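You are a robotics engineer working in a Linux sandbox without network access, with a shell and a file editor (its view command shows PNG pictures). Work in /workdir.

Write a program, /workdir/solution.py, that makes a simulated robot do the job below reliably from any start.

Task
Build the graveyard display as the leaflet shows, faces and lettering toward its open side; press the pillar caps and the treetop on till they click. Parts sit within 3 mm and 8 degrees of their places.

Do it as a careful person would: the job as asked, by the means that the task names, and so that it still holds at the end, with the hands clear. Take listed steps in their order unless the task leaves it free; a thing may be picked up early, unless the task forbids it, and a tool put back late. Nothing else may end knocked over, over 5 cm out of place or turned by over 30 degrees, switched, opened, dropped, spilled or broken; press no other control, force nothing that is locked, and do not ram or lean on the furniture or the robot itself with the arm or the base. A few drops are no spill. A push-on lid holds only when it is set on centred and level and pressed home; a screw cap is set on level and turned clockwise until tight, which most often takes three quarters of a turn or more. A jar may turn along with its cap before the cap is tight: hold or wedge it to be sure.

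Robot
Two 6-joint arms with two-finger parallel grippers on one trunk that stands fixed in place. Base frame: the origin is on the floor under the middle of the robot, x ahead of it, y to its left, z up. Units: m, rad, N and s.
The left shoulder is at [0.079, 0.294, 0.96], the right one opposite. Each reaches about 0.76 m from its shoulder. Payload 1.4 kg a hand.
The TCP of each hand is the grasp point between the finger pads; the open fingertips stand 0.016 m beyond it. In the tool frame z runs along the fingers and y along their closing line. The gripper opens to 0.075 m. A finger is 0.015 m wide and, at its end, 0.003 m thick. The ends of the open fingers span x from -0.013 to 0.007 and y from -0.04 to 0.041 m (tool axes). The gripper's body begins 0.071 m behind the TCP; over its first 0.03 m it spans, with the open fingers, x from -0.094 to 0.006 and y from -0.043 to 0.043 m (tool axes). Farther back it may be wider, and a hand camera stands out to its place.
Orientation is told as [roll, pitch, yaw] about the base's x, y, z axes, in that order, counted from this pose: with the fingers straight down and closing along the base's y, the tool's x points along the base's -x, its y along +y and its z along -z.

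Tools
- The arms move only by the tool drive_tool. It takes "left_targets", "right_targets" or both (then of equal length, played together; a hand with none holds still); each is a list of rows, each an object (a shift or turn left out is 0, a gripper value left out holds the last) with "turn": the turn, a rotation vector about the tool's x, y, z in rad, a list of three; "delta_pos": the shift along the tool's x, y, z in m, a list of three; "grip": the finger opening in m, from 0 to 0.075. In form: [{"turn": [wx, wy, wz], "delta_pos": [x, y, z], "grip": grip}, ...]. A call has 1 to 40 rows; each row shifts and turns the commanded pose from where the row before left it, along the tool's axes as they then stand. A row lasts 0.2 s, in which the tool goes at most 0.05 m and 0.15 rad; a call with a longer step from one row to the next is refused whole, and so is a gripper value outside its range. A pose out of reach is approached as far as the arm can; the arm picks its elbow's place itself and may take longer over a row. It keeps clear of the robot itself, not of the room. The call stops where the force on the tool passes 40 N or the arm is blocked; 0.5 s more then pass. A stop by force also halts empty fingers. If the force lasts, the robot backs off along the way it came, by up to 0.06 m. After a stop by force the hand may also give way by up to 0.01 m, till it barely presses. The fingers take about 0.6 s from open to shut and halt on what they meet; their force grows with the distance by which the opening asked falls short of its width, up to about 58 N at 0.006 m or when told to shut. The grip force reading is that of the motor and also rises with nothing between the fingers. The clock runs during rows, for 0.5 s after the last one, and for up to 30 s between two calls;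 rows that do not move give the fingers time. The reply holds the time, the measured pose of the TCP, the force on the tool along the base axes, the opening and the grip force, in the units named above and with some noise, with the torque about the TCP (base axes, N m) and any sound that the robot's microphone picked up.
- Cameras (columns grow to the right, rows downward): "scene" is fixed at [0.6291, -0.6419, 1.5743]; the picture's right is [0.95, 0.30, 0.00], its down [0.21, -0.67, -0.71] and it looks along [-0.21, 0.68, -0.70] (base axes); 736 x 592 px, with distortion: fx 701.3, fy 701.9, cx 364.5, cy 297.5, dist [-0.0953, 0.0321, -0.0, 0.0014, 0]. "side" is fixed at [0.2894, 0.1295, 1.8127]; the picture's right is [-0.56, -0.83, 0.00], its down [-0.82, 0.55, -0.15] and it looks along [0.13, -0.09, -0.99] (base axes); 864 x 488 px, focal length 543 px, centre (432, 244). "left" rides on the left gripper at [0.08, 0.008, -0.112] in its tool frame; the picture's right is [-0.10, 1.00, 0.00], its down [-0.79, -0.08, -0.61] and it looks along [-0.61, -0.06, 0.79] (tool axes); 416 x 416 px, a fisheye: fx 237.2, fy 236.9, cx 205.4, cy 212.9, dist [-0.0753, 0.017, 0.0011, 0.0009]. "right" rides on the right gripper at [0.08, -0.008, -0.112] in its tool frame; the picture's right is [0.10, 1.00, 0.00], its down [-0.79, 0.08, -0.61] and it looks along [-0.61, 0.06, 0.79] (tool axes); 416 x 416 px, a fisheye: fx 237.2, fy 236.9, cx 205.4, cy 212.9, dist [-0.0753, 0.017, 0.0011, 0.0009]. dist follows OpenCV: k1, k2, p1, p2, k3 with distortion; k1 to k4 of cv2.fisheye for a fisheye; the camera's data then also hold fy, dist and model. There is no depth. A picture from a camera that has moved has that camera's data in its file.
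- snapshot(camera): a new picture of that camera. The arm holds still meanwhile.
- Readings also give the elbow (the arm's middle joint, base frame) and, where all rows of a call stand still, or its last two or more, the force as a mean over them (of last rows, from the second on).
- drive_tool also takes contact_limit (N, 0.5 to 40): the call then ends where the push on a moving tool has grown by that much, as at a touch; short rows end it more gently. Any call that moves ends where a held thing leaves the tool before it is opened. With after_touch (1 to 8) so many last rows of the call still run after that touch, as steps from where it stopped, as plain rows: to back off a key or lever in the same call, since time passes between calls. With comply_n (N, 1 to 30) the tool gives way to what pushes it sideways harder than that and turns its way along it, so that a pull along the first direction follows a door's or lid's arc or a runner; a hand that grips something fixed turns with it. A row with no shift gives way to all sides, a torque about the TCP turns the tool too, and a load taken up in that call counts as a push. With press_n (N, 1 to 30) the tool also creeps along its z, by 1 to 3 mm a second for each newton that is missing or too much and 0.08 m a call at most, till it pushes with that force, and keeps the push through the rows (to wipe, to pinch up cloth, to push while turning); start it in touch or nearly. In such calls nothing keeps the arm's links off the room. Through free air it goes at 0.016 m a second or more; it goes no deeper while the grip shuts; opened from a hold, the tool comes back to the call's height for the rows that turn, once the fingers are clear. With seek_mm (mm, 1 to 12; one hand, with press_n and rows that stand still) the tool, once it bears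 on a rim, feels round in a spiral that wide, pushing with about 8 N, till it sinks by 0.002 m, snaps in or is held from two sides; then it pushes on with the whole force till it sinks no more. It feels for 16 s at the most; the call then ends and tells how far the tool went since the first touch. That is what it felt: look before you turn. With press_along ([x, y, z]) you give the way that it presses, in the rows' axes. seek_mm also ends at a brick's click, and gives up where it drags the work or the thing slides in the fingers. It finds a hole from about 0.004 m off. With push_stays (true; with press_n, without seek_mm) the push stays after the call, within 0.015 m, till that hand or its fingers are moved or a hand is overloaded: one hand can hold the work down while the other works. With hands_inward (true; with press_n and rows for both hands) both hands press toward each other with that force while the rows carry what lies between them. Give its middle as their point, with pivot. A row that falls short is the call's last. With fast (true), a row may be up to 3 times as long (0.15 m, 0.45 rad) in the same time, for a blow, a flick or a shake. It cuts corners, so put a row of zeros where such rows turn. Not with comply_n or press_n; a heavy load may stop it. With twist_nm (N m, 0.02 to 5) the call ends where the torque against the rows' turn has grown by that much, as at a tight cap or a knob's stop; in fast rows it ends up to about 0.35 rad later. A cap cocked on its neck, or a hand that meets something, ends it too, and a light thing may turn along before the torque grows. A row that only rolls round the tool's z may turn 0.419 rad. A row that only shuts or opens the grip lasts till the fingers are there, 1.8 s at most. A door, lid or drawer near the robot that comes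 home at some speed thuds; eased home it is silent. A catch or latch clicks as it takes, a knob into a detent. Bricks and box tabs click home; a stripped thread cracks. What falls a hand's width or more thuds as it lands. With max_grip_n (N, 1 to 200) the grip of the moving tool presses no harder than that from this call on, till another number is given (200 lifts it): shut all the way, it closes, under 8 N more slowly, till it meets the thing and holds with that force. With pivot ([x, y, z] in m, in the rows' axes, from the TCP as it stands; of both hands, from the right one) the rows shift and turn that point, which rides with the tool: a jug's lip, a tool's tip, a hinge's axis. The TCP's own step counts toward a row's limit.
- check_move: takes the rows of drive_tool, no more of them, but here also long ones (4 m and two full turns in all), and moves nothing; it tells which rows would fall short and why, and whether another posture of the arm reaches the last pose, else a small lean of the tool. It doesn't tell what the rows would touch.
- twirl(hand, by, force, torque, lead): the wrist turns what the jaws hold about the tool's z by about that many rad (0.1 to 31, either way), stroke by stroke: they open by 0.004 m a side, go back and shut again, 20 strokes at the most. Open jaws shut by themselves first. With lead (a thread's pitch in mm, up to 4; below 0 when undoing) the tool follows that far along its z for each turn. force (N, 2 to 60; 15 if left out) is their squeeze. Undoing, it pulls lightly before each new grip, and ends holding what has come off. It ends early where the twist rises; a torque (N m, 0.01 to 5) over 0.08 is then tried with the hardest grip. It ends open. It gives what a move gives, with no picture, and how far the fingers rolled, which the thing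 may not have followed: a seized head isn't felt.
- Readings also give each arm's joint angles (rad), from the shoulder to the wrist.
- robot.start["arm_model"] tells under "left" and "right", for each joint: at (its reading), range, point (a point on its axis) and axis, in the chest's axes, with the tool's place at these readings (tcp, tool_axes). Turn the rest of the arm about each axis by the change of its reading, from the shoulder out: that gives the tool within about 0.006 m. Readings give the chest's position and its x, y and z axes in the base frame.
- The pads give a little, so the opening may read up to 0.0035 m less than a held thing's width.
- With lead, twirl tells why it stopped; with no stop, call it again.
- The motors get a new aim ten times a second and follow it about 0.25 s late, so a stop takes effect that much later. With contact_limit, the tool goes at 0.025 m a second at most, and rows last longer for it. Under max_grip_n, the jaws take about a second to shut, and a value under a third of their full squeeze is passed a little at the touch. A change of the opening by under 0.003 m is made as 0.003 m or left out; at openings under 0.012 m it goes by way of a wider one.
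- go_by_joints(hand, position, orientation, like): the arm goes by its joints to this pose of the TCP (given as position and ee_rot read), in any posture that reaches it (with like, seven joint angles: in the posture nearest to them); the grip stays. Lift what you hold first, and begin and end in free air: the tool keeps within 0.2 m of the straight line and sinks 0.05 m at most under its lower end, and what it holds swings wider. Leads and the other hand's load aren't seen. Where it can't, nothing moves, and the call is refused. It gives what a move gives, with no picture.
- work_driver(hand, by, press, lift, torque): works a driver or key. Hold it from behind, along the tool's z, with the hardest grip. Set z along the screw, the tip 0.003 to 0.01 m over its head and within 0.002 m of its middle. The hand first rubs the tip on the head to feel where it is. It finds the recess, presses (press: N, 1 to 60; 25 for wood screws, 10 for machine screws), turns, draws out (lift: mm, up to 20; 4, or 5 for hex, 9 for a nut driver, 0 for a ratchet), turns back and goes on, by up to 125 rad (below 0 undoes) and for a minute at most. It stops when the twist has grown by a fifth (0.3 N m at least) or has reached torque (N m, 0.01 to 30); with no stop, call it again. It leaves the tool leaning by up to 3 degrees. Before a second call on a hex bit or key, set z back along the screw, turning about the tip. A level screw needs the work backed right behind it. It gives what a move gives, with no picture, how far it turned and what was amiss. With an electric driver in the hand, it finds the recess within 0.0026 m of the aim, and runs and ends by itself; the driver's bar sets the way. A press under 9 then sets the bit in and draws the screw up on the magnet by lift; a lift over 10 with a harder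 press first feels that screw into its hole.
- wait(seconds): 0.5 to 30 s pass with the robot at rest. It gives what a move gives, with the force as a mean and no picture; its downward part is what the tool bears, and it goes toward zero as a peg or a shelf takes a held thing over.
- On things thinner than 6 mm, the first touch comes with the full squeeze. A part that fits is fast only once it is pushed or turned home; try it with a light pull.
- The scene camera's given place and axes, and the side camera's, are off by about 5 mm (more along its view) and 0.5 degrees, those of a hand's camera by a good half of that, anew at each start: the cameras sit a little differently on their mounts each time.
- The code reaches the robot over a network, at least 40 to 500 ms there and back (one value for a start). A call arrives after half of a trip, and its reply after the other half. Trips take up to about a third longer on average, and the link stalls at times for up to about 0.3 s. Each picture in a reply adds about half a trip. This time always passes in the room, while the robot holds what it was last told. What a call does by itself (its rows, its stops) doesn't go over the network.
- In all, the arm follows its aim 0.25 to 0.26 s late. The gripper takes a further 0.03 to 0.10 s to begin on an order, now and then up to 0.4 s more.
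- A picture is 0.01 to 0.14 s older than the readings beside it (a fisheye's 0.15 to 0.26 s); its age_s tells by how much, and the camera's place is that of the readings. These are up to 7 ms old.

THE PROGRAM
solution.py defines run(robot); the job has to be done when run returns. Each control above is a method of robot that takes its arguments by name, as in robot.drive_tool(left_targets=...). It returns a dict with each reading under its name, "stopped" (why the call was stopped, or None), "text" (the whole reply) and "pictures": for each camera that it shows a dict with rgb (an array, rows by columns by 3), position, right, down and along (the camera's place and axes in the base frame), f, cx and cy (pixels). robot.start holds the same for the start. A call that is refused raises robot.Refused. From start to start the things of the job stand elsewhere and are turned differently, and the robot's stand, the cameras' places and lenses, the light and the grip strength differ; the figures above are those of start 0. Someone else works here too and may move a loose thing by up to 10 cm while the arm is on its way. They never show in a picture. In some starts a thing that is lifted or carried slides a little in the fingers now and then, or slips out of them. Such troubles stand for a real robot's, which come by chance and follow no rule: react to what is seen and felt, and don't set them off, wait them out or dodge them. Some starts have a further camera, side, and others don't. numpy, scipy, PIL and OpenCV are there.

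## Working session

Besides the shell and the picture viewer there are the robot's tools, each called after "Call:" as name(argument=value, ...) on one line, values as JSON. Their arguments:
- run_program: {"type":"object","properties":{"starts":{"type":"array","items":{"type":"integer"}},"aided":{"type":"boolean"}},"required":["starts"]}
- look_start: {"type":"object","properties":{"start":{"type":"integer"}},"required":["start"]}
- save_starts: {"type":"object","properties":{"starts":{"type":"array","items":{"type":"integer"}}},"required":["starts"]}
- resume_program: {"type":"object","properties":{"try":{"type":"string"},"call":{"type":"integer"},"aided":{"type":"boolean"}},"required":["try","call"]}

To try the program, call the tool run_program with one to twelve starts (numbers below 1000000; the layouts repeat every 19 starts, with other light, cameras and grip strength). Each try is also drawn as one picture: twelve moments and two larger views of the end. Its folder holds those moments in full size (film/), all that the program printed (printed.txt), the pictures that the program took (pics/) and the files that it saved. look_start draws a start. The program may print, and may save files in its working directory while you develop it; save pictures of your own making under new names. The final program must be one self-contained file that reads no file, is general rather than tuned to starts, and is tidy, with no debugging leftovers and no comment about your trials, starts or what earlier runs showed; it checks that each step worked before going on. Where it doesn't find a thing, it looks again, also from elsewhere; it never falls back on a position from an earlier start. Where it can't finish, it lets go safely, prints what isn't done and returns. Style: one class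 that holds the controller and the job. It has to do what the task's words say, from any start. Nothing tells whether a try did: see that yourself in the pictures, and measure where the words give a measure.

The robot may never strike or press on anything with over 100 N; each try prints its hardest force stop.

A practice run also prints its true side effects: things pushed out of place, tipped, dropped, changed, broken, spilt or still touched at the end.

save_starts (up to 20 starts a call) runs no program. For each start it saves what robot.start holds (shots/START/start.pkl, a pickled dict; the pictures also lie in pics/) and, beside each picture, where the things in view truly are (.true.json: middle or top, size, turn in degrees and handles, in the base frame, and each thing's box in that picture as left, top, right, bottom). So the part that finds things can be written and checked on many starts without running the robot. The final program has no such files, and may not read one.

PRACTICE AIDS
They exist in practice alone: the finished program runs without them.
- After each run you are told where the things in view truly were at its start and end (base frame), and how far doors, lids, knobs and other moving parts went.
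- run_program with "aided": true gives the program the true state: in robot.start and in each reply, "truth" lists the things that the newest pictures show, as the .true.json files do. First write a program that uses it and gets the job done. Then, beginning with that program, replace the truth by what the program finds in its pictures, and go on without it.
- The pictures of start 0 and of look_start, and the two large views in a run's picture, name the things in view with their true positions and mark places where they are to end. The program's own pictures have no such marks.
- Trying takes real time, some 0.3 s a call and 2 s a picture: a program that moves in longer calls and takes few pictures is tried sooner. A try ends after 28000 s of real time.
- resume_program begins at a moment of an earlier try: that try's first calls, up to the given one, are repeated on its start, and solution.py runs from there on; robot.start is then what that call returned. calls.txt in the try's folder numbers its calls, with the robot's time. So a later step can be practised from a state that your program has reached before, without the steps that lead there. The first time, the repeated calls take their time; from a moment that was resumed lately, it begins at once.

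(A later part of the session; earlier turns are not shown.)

View /workdir/tmp/a.png

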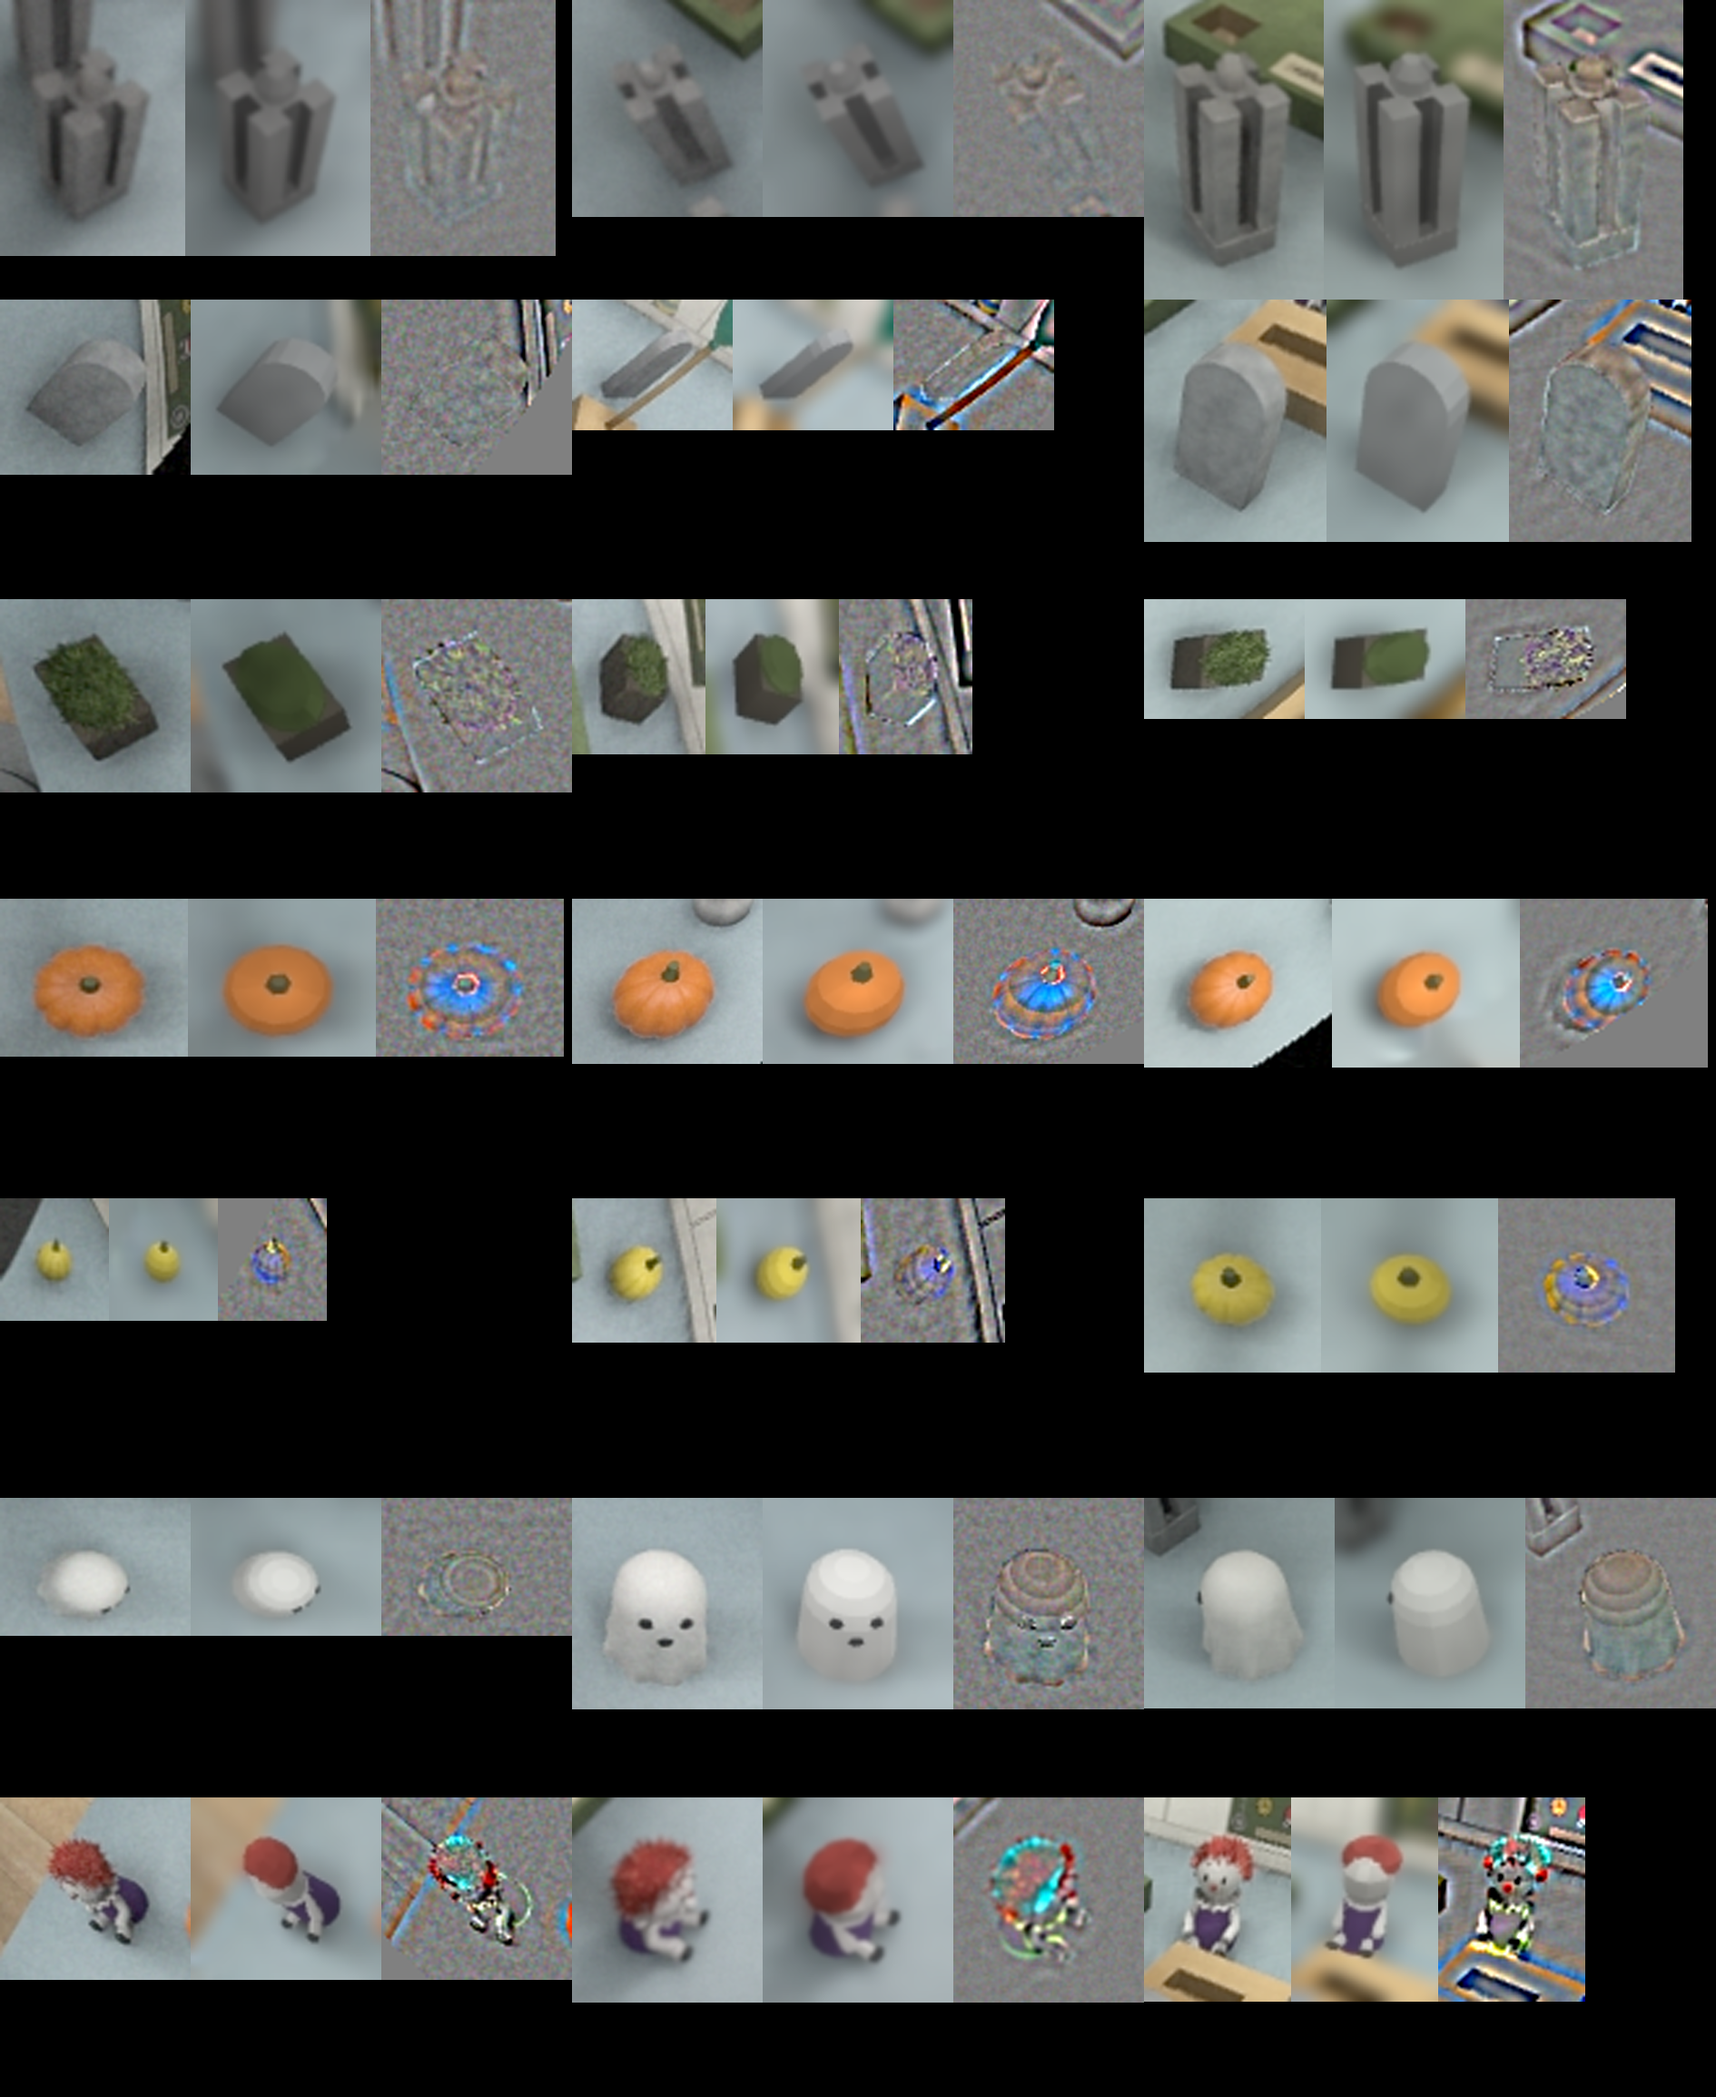

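```bash
cd /workdir; ls; wc -l src/* tools/*
```

```text
pics
runs
shots
solution.py
src
start0
tmp
tools
   89 src/a_geometry.py
   65 src/b_shapes.py
  276 src/c_vision.py
  162 tools/base.py
   32 tools/lab.py
    2 tools/mk.sh
   74 tools/refine.py
   17 tools/tile.py
  717 total
```

```bash
cd /workdir; cat src/a_geometry.py src/b_shapes.py src/c_vision.py
```

```text
import time
from types import SimpleNamespace as Record

import cv2
import numpy as np
from scipy.spatial import ConvexHull
from scipy.spatial.transform import Rotation

cv2.setNumThreads(1)
MM = 0.001
DEG = np.pi / 180
UP = np.array([0.0, 0.0, 1.0])


# ---------------------------------------------------------------- rigid motions

def turn(vector):
    return cv2.Rodrigues(np.asarray(vector, float))[0]


def turn_vector(matrix):
    return Rotation.from_matrix(matrix).as_rotvec()


def rot_x(a):
    c, s = np.cos(a), np.sin(a)
    return np.array([[1, 0, 0], [0, c, -s], [0, s, c]])


def rot_y(a):
    c, s = np.cos(a), np.sin(a)
    return np.array([[c, 0, s], [0, 1, 0], [-s, 0, c]])


def rot_z(a):
    c, s = np.cos(a), np.sin(a)
    return np.array([[c, -s, 0], [s, c, 0], [0, 0, 1]])


def pose(position=(0, 0, 0), rotation=None):
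    out = np.eye(4)
    out[:3, 3] = position
    if rotation is not None:
        out[:3, :3] = rotation
    return out


def inverse(a):
    return pose(-a[:3, :3].T @ a[:3, 3], a[:3, :3].T)


def apply(a, points):
    return np.asarray(points) @ a[:3, :3].T + a[:3, 3]


def nudged(a, step):
    """The pose shifted by step[:3] and turned about its own origin by step[3:], in outer axes."""
    return pose(a[:3, 3] + step[:3], turn(step[3:]) @ a[:3, :3])


def difference(a, b):
    """The step that nudges b into a."""
    return np.r_[a[:3, 3] - b[:3, 3], turn_vector(a[:3, :3] @ b[:3, :3].T)]


def shifted(a, shift):
    return pose(a[:3, 3] + shift, a[:3, :3])


def skew(v):
    return np.array([[0, -v[2], v[1]], [v[2], 0, -v[0]], [-v[1], v[0], 0]])


def norm(v):
    return float(np.linalg.norm(v))


def wrap(angle, period=2 * np.pi):
    return (angle + period / 2) % period - period / 2


def yaw_of(a):
    return np.arctan2(a[1, 0] - a[0, 1], a[0, 0] + a[1, 1])


def lean_of(a):
    return np.arccos(np.clip(a[2, 2], -1, 1))


# ---------------------------------------------------------------- models (sizes in mm)

PAINTS = {
    "table": (150, 178, 196), "grass": (88, 112, 62), "bare": (140, 110, 78), "peg": (190, 160, 120),
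    "label": (215, 210, 185), "text": (160, 155, 135), "stone": (135, 135, 138), "groove": (70, 70, 72), "ink": (45, 45, 48), "writing": (100, 100, 103),
    "iron": (32, 32, 32), "bark": (72, 58, 50), "soil": (48, 42, 36), "moss": (45, 62, 32),
    "orange": (225, 115, 40), "yellow": (205, 190, 50), "stalk": (70, 68, 40), "white": (210, 210, 210),
    "hair": (160, 48, 45), "dress": (62, 42, 98), "wood": (200, 165, 115), "hand": (52, 52, 54),
}
PAINT_COLOURS = np.array(list(PAINTS.values()), float)


def solid(points, paint, holes=()):
    """The convex hull of points, less the solids in holes."""
    points = np.asarray(points, float) * MM
    hull = ConvexHull(points)
    planes = hull.equations[np.sort(np.unique(np.round(hull.equations, 5), axis=0, return_index=True)[1])]
    corners = points[hull.vertices]
    outline = corners
    if np.ptp(points, axis=0).max() > 40 * MM and len(corners) <= 16:
        outline = np.concatenate([(corners[:, None] * k + corners * (1 - k)).reshape(-1, 3) for k in (0.25, 0.5)])
    return Record(normals=planes[:, :3], offsets=-planes[:, 3], corners=corners, outline=outline,
                  paint=list(PAINTS).index(paint), holes=holes)


def block(x, y, width, depth, low, high):
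    return [(x + i * width / 2, y + j * depth / 2, z) for i in (-1, 1) for j in (-1, 1) for z in (low, high)]


def lathe(profile, x=0.0, y=0.0, sides=20):
    """Points of a body of revolution about z, from (radius, height) pairs."""
    angles = (np.arange(sides) + 0.5) * 2 * np.pi / sides
    grow = 2 / (1 + np.cos(np.pi / sides))
    return [(x + grow * r * np.cos(a), y + grow * r * np.sin(a), z) for r, z in profile for a in angles]


def egg(centre, radii, sides=12):
    rings = (np.arange(sides // 2) + 0.5) * 2 * np.pi / sides
    return np.array(lathe(zip(np.sin(rings), np.cos(rings)), sides=sides)) * np.multiply(radii, 1.02) + centre


def limb(start, end, start_radius, end_radius, sides=8):
    axis = np.subtract(end, start)
    onto = Rotation.align_vectors([axis], [UP])[0].as_matrix()
    profile = [(0.6 * start_radius, -0.6 * start_radius), (start_radius, 0), (end_radius, norm(axis)),
               (0.6 * end_radius, norm(axis) + 0.6 * end_radius)]
    return np.array(lathe(profile, sides=sides)) @ onto.T + start


def model(solids):
    """Solids gathered into one shape, with tables over all their faces."""
    normals, paints = [], []
    for part in solids:
        for piece, sign in [(part, 1)] + [(hole, -1) for hole in part.holes]:
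            piece.first = len(paints)
            normals.append(sign * piece.normals)
            paints += [piece.paint] * len(piece.normals)
    corners = np.concatenate([part.corners for part in solids])
    low, high = corners.min(0), corners.max(0)
    steps = np.linspace(0, 1, 5 if norm(high - low) > 0.1 else 2)
    frame = low + (high - low) * np.stack(np.meshgrid(steps, steps, steps), -1).reshape(-1, 3)
    return Record(solids=solids, normals=np.concatenate(normals), paints=np.array(paints), low=low, high=high,
                  frame=frame, corners=corners, radius=norm(high - low) / 2, middle=(low + high) / 2)


# ---------------------------------------------------------------- cameras

SUBPIXELS = np.array([[0.125, -0.375], [0.375, 0.125], [-0.125, 0.375], [-0.375, -0.125]])
LUMA = np.array([0.299, 0.587, 0.114], np.float32)
HUE_BLUR = 1.15
STRESS_HUE = (2.2 * np.eye(3) - 1.2 * LUMA).astype(np.float32)


def to_pixels(lens, points):
    """Pixels of points given in the camera's frame."""
    x, y, z = np.moveaxis(np.asarray(points, float), -1, 0)
    k = lens.dist
    if lens.fisheye:
        radius = np.hypot(x, y) + 1e-12
        angle = np.minimum(np.arctan2(radius, z), 1.7)
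        a2 = angle * angle
        scale = angle * (1 + a2 * (k[0] + a2 * (k[1] + a2 * (k[2] + a2 * k[3])))) / radius
        x, y = x * scale, y * scale
    else:
        z = np.maximum(z, 1e-3)
        x, y = x / z, y / z
        r2 = np.minimum(x * x + y * y, 1.5)
        scale = 1 + r2 * (k[0] + r2 * (k[1] + r2 * k[4]))
        x, y = (x * scale + 2 * k[2] * x * y + k[3] * (r2 + 2 * x * x),
                y * scale + 2 * k[3] * x * y + k[2] * (r2 + 2 * y * y))
    return np.stack([lens.fx * x + lens.cx, lens.fy * y + lens.cy], -1)


def to_rays(lens, pixels):
    """Unit rays, in the camera's frame, through pixels."""
    pixels = np.asarray(pixels, float)
    x, y = (pixels[..., 0] - lens.cx) / lens.fx, (pixels[..., 1] - lens.cy) / lens.fy
    k = lens.dist
    if lens.fisheye:
        radius = np.hypot(x, y) + 1e-12
        angle = radius
        for _ in range(8):
            a2 = angle * angle
            angle = radius / (1 + a2 * (k[0] + a2 * (k[1] + a2 * (k[2] + a2 * k[3]))))
        return np.stack([np.sin(angle) * x / radius, np.sin(angle) * y / radius, np.cos(angle)], -1)
    a, b = x, y
    for _ in range(6):
        r2 = a * a + b * b
        scale = 1 + r2 * (k[0] + r2 * (k[1] + r2 * k[4]))
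        a, b = ((x - 2 * k[2] * a * b - k[3] * (r2 + 2 * a * a)) / scale,
                (y - 2 * k[3] * a * b - k[2] * (r2 + 2 * b * b)) / scale)
    rays = np.stack([a, b, np.ones_like(a)], -1)
    return rays / np.linalg.norm(rays, axis=-1, keepdims=True)


def make_lens(picture):
    height, width = picture["rgb"].shape[:2]
    dist = picture.get("dist")
    lens = Record(fx=picture["f"], fy=picture.get("fy", picture["f"]), cx=picture["cx"] - 0.5,
                  cy=picture["cy"] - 0.5, dist=np.zeros(5) if dist is None else np.r_[dist, 0.0], width=width,
                  height=height, fisheye=picture.get("model") == "fisheye", blur=0.6)
    grid = np.stack(np.meshgrid(np.arange(width), np.arange(height)), -1)
    lens.centre_rays = to_rays(lens, grid).astype(np.float32)
    lens.rays = np.empty((3, 4, height, width), np.float32)
    for i, offset in enumerate(SUBPIXELS):
        lens.rays[:, i] = np.moveaxis(to_rays(lens, grid + offset), -1, 0)
    along_u, along_v = np.gradient(lens.centre_rays, axis=1), np.gradient(lens.centre_rays, axis=0)
    area = np.sum(np.cross(along_u, along_v) * lens.centre_rays, -1, keepdims=True)
    lens.du = np.cross(along_v, lens.centre_rays) / area
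    lens.dv = np.cross(lens.centre_rays, along_u) / area
    lens.usable = np.ones((height, width), bool)
    if lens.fisheye:
        lens.usable = np.hypot(grid[..., 0] - lens.cx, grid[..., 1] - lens.cy) < 0.555 * width
    return lens


def given_pose(picture):
    u, _, vt = np.linalg.svd(np.array([picture["right"], picture["down"], picture["along"]], float).T)
    return pose(picture["position"], u @ vt)


def pixel_box(lens, points, margin, within=None):
    """Left, top, right and bottom of the pixels that points in the camera's frame cover, or None."""
    pixels = to_pixels(lens, points)
    within = within or (0, 0, lens.width, lens.height)
    low, high = pixels.min(0) - margin, pixels.max(0) + margin + 1
    box = (max(int(low[0]), within[0]), max(int(low[1]), within[1]),
           min(int(high[0]), within[2]), min(int(high[1]), within[3]))
    return box if box[2] > box[0] and box[3] > box[1] and points[:, 2].max() > 0.01 else None


# ---------------------------------------------------------------- drawing models

def pierce(part, place, rays):
    """Nearness (1 / distance) at which rays enter and leave a convex solid; low bits hold the face."""
    normals = part.normals @ place[:3, :3].T
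    gaps = part.offsets + normals @ place[:3, 3]
    gaps[np.abs(gaps) < 1e-7] = 1e-7
    order = np.argsort(gaps > 0, kind="stable").astype(np.int32)
    facing = int(np.sum(gaps < 0))
    nearness = (normals / gaps[:, None])[order].astype(np.float32) @ rays.reshape(3, -1)
    bits = nearness.view(np.int32)
    bits &= ~255
    bits |= order[:, None]
    shape = rays.shape[1:]
    enter = bits[:facing].min(0) if facing else np.zeros(bits.shape[1], np.int32)
    return enter.reshape(shape), np.maximum(bits[facing:].max(0), 0).reshape(shape)


def draw(lens, bodies, box, fine=True):
    """Nearness and face number (0 for none) that each subpixel in the box sees of the bodies."""
    samples = slice(0, 4 if fine else 1)
    size = (samples.stop, box[3] - box[1], box[2] - box[0])
    nearest, faces = np.zeros(size, np.int32), np.zeros(size, np.int32)
    first = 1
    for body in bodies:
        shape, place = body.shape, body.place
        if pixel_box(lens, apply(place, shape.frame), 3, box):
            for part in shape.solids:
                own = pixel_box(lens, apply(place, part.outline), 1.5, box)
                if not own:
                    continue
                enter, leave = pierce(part, place, lens.rays[:, samples, own[1]:own[3], own[0]:own[2]])
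                face = (enter & 255) + (first + part.first)
                for hole in part.holes:
                    cut = pixel_box(lens, apply(place, hole.outline), 1.5, own)
                    if cut:
                        start, end = pierce(hole, place, lens.rays[:, samples, cut[1]:cut[3], cut[0]:cut[2]])
                        area = np.s_[:, cut[1] - own[1]:cut[3] - own[1], cut[0] - own[0]:cut[2] - own[0]]
                        through = (start >= enter[area]) & (end < enter[area])
                        np.copyto(enter[area], end, where=through)
                        np.copyto(face[area], (end & 255) + (first + hole.first), where=through)
                area = np.s_[:, own[1] - box[1]:own[3] - box[1], own[0] - box[0]:own[2] - box[0]]
                seen = (enter > leave) & (enter > nearest[area])
                np.copyto(nearest[area], enter, where=seen)
                np.copyto(faces[area], face, where=seen)
        first += len(shape.normals)
    return nearest.view(np.float32), faces


def blurred(image, sigma):
    return cv2.GaussianBlur(image, (0, 0), sigma, borderType=cv2.BORDER_REPLICATE)


def as_filmed(image, sigma):
    """The image as a camera with this blur gives it; cameras blur hue more than brightness."""
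    hue = blurred(image, np.hypot(sigma, HUE_BLUR))
    return hue + (blurred(image @ LUMA, sigma) - hue @ LUMA)[..., None]


def smoothed(image, sigma):
    size = 2 * int(1.2 * sigma) + 1
    for _ in range(2):
        image = cv2.blur(image, (size, size), borderType=cv2.BORDER_REPLICATE)
    return image


def make_palette(bodies, view):
    """Starting colours of all faces: paint, lit from above, in the camera's cast."""
    up = view.pose[2, :3]
    owner = np.concatenate([[0]] + [np.full(len(b.shape.normals), i + 1) for i, b in enumerate(bodies)])
    paint = np.concatenate([[0]] + [b.shape.paints for b in bodies])
    rise = np.concatenate([[1.0]] + [b.shape.normals @ (b.place[:3, :3].T @ up) for b in bodies])
    return Record(owner=owner, group=owner * len(PAINTS) + paint, count=len(bodies) + 1,
                  base=(PAINT_COLOURS[paint] * view.cast * (0.72 + 0.28 * rise[:, None])).astype(np.float32),
                  shade=np.zeros(len(owner)), tint=np.zeros(((len(bodies) + 1) * len(PAINTS), 3)), light=None)


def imitate(image, usable, faces, palette, sigma, reach, rounds, freedom=1.0):
    """Paint the drawn faces so that they look like the image. Returns the painting and pixel weights.

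    Faces get their own brightness, paints their own tint, every body a smooth field of light, and
    the background a smooth field of colour."""
    count, (height, width) = palette.count, faces.shape[1:]
    owners = palette.owner[faces]
    present = np.flatnonzero(np.bincount(owners.ravel(), minlength=count))
    cover = {k: (owners == k).mean(0, dtype=np.float32) for k in present}
    spread = {k: blurred(cover[k], sigma) for k in present}
    lookup = owners * (height * width) + np.arange(height * width).reshape(height, width)
    scale = 3.0 + 0.05 * blurred(image, 2.0).sum(-1) / 3
    fresh = palette.light is None
    if fresh:
        palette.light = np.ones((count, height, width), np.float32)
        pure = (spread[0] ** 6 if 0 in spread else 0) * usable + np.float32(1e-6)
        wide = smoothed(image * pure[..., None], 3 * reach) / smoothed(pure, 3 * reach)[..., None]
        palette.ground = ((smoothed(image * pure[..., None], reach) + 0.02 * wide)
                          / (smoothed(pure, reach) + 0.02)[..., None])
    for step in range(rounds + 1):
        colours = palette.base * np.exp(palette.shade[:, None] + palette.tint[palette.group]).astype(np.float32)
        colours[0] = 0
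        light = palette.light.ravel()[lookup]
        painting = (colours.take(faces, 0) * light[..., None]).mean(0)
        if 0 in cover:
            painting += cover[0][..., None] * palette.ground
        painting = as_filmed(painting, sigma)
        error = image - painting
        stressed = cv2.transform(error, STRESS_HUE)
        misfit = np.einsum("ijk,ijk->ij", stressed, stressed) / (3 * scale * scale)
        weight = usable / (1 + misfit / (40.0 if fresh and step < 2 else 6.0))
        if step == rounds:
            return Record(painting=painting, error=stressed, weight=weight / (scale * scale), misfit=misfit,
                          spread=spread)
        bright = painting.sum(-1) + 12
        ratio = np.clip(error.sum(-1) / bright, -0.7, 1.0)
        if 0 in cover:
            share = weight * spread[0] ** 2
            palette.ground += (smoothed(error * share[..., None], reach)
                               / (smoothed(share, reach) + 0.02)[..., None])
        for k in present[present > 0]:
            share = weight * spread[k] ** 2
            if fresh and step == 0:
                change = np.sum(share * ratio * bright) / (np.sum(share * bright) + 1)
            else:
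                change = 0.6 * smoothed(share * ratio, reach) / (smoothed(share, reach) + 0.05)
            palette.light[k] *= 1 + change
        if fresh and step == 0:
            continue
        seen, group = faces[0].ravel(), palette.group[faces[0]].ravel()
        share = (weight * bright / bright.mean()).ravel()
        stiff = 3.0 / freedom
        palette.shade += 0.6 * ((np.bincount(seen, share * ratio.ravel(), len(colours)) - stiff * palette.shade)
                                / (np.bincount(seen, share, len(colours)) + stiff))
        hue = ((error - ratio[..., None] * painting) * (3 / bright[..., None])).reshape(-1, 3)
        total = np.bincount(group, share, len(palette.tint))
        stiff = (5.0 + 0.15 * total) / freedom
        for c in range(3):
            palette.tint[:, c] += ((np.bincount(group, share * hue[:, c], len(total)) - stiff * palette.tint[:, c])
                                   / (total + stiff))


def pose_equations(lens, box, nearness, faces, palette, copy, index, origin):
    """Normal equations for the nudge of one body that makes the painting more like the image."""
    kernel = np.ones((5, 5), np.uint8)
    own = palette.owner[faces] == index + 1
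    mine = cv2.dilate(np.where(own, nearness, 0).max(0), kernel)
    others = cv2.dilate(np.where(own, 0, nearness).max(0), kernel)
    painting = cv2.transform(copy.painting, STRESS_HUE)
    slope_u = cv2.Sobel(painting, cv2.CV_32F, 1, 0, ksize=1, scale=0.5, borderType=cv2.BORDER_REPLICATE)
    slope_v = cv2.Sobel(painting, cv2.CV_32F, 0, 1, ksize=1, scale=0.5, borderType=cv2.BORDER_REPLICATE)
    sharp = np.einsum("ijk,ijk->ij", slope_u, slope_u) + np.einsum("ijk,ijk->ij", slope_v, slope_v)
    rows, columns = np.nonzero((mine > 0) & (mine >= others) & (sharp * copy.weight > 0.05))
    at = (rows + box[1], columns + box[0])
    near = mine[rows, columns, None]
    arm = lens.centre_rays[at] / near - origin
    pull = -(slope_u[rows, columns, :, None] * lens.du[at][:, None]
             + slope_v[rows, columns, :, None] * lens.dv[at][:, None]) * near[..., None]
    jacobian = np.concatenate([pull, np.cross(arm[:, None], pull)], -1).reshape(-1, 6)
    weighted = jacobian * np.repeat(copy.weight[rows, columns], 3)[:, None]
    return weighted.T @ jacobian, weighted.T @ copy.error[rows, columns].ravel()


def match(view, bodies, box, levels):
    """Nudge the bodies that have a prior (mean pose and information) until their drawing fits the view.

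    levels lists the extra blur of each round, in pixels. Each such body gets its evidence."""
    lens = view.lens
    area = np.s_[box[1]:box[3], box[0]:box[2]]
    sharp = view.image[area]
    usable = view.usable[area].astype(np.float32)
    palette = make_palette(bodies, view)
    for extra in levels:
        image = blurred(sharp, extra) if extra else sharp
        nearness, faces = draw(lens, bodies, box, fine=extra < 1.2)
        copy = imitate(image, usable, faces, palette, np.hypot(lens.blur, extra), 3.0 + 3 * extra,
                       3 if palette.light is None else 1, freedom=1 / (1 + extra * extra))
        for index, body in enumerate(bodies):
            if body.prior is None:
                continue
            normal, pull = pose_equations(lens, box, nearness, faces, palette, copy, index, body.place[:3, 3])
            trust = 0.05 / (1 + extra)
            body.evidence = Record(place=body.place, information=0.7 * trust * normal, pull=trust * pull)
            mean, information = body.prior
            step = np.linalg.solve(body.evidence.information + information,
                                   body.evidence.pull + information @ difference(mean, body.place))
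            limit = (1.5 + 1.5 * extra) * norm(body.place[:3, 3]) / lens.fx
            moved = norm(np.cross(step[:3], body.place[:3, 3])) / norm(body.place[:3, 3])
            body.place = nudged(body.place, step * min(1.0, limit / (moved + 0.5 * body.shape.radius * norm(step[3:]) + 1e-9)))
    copy.faces, copy.palette, copy.box = faces, palette, box
    return copy
```

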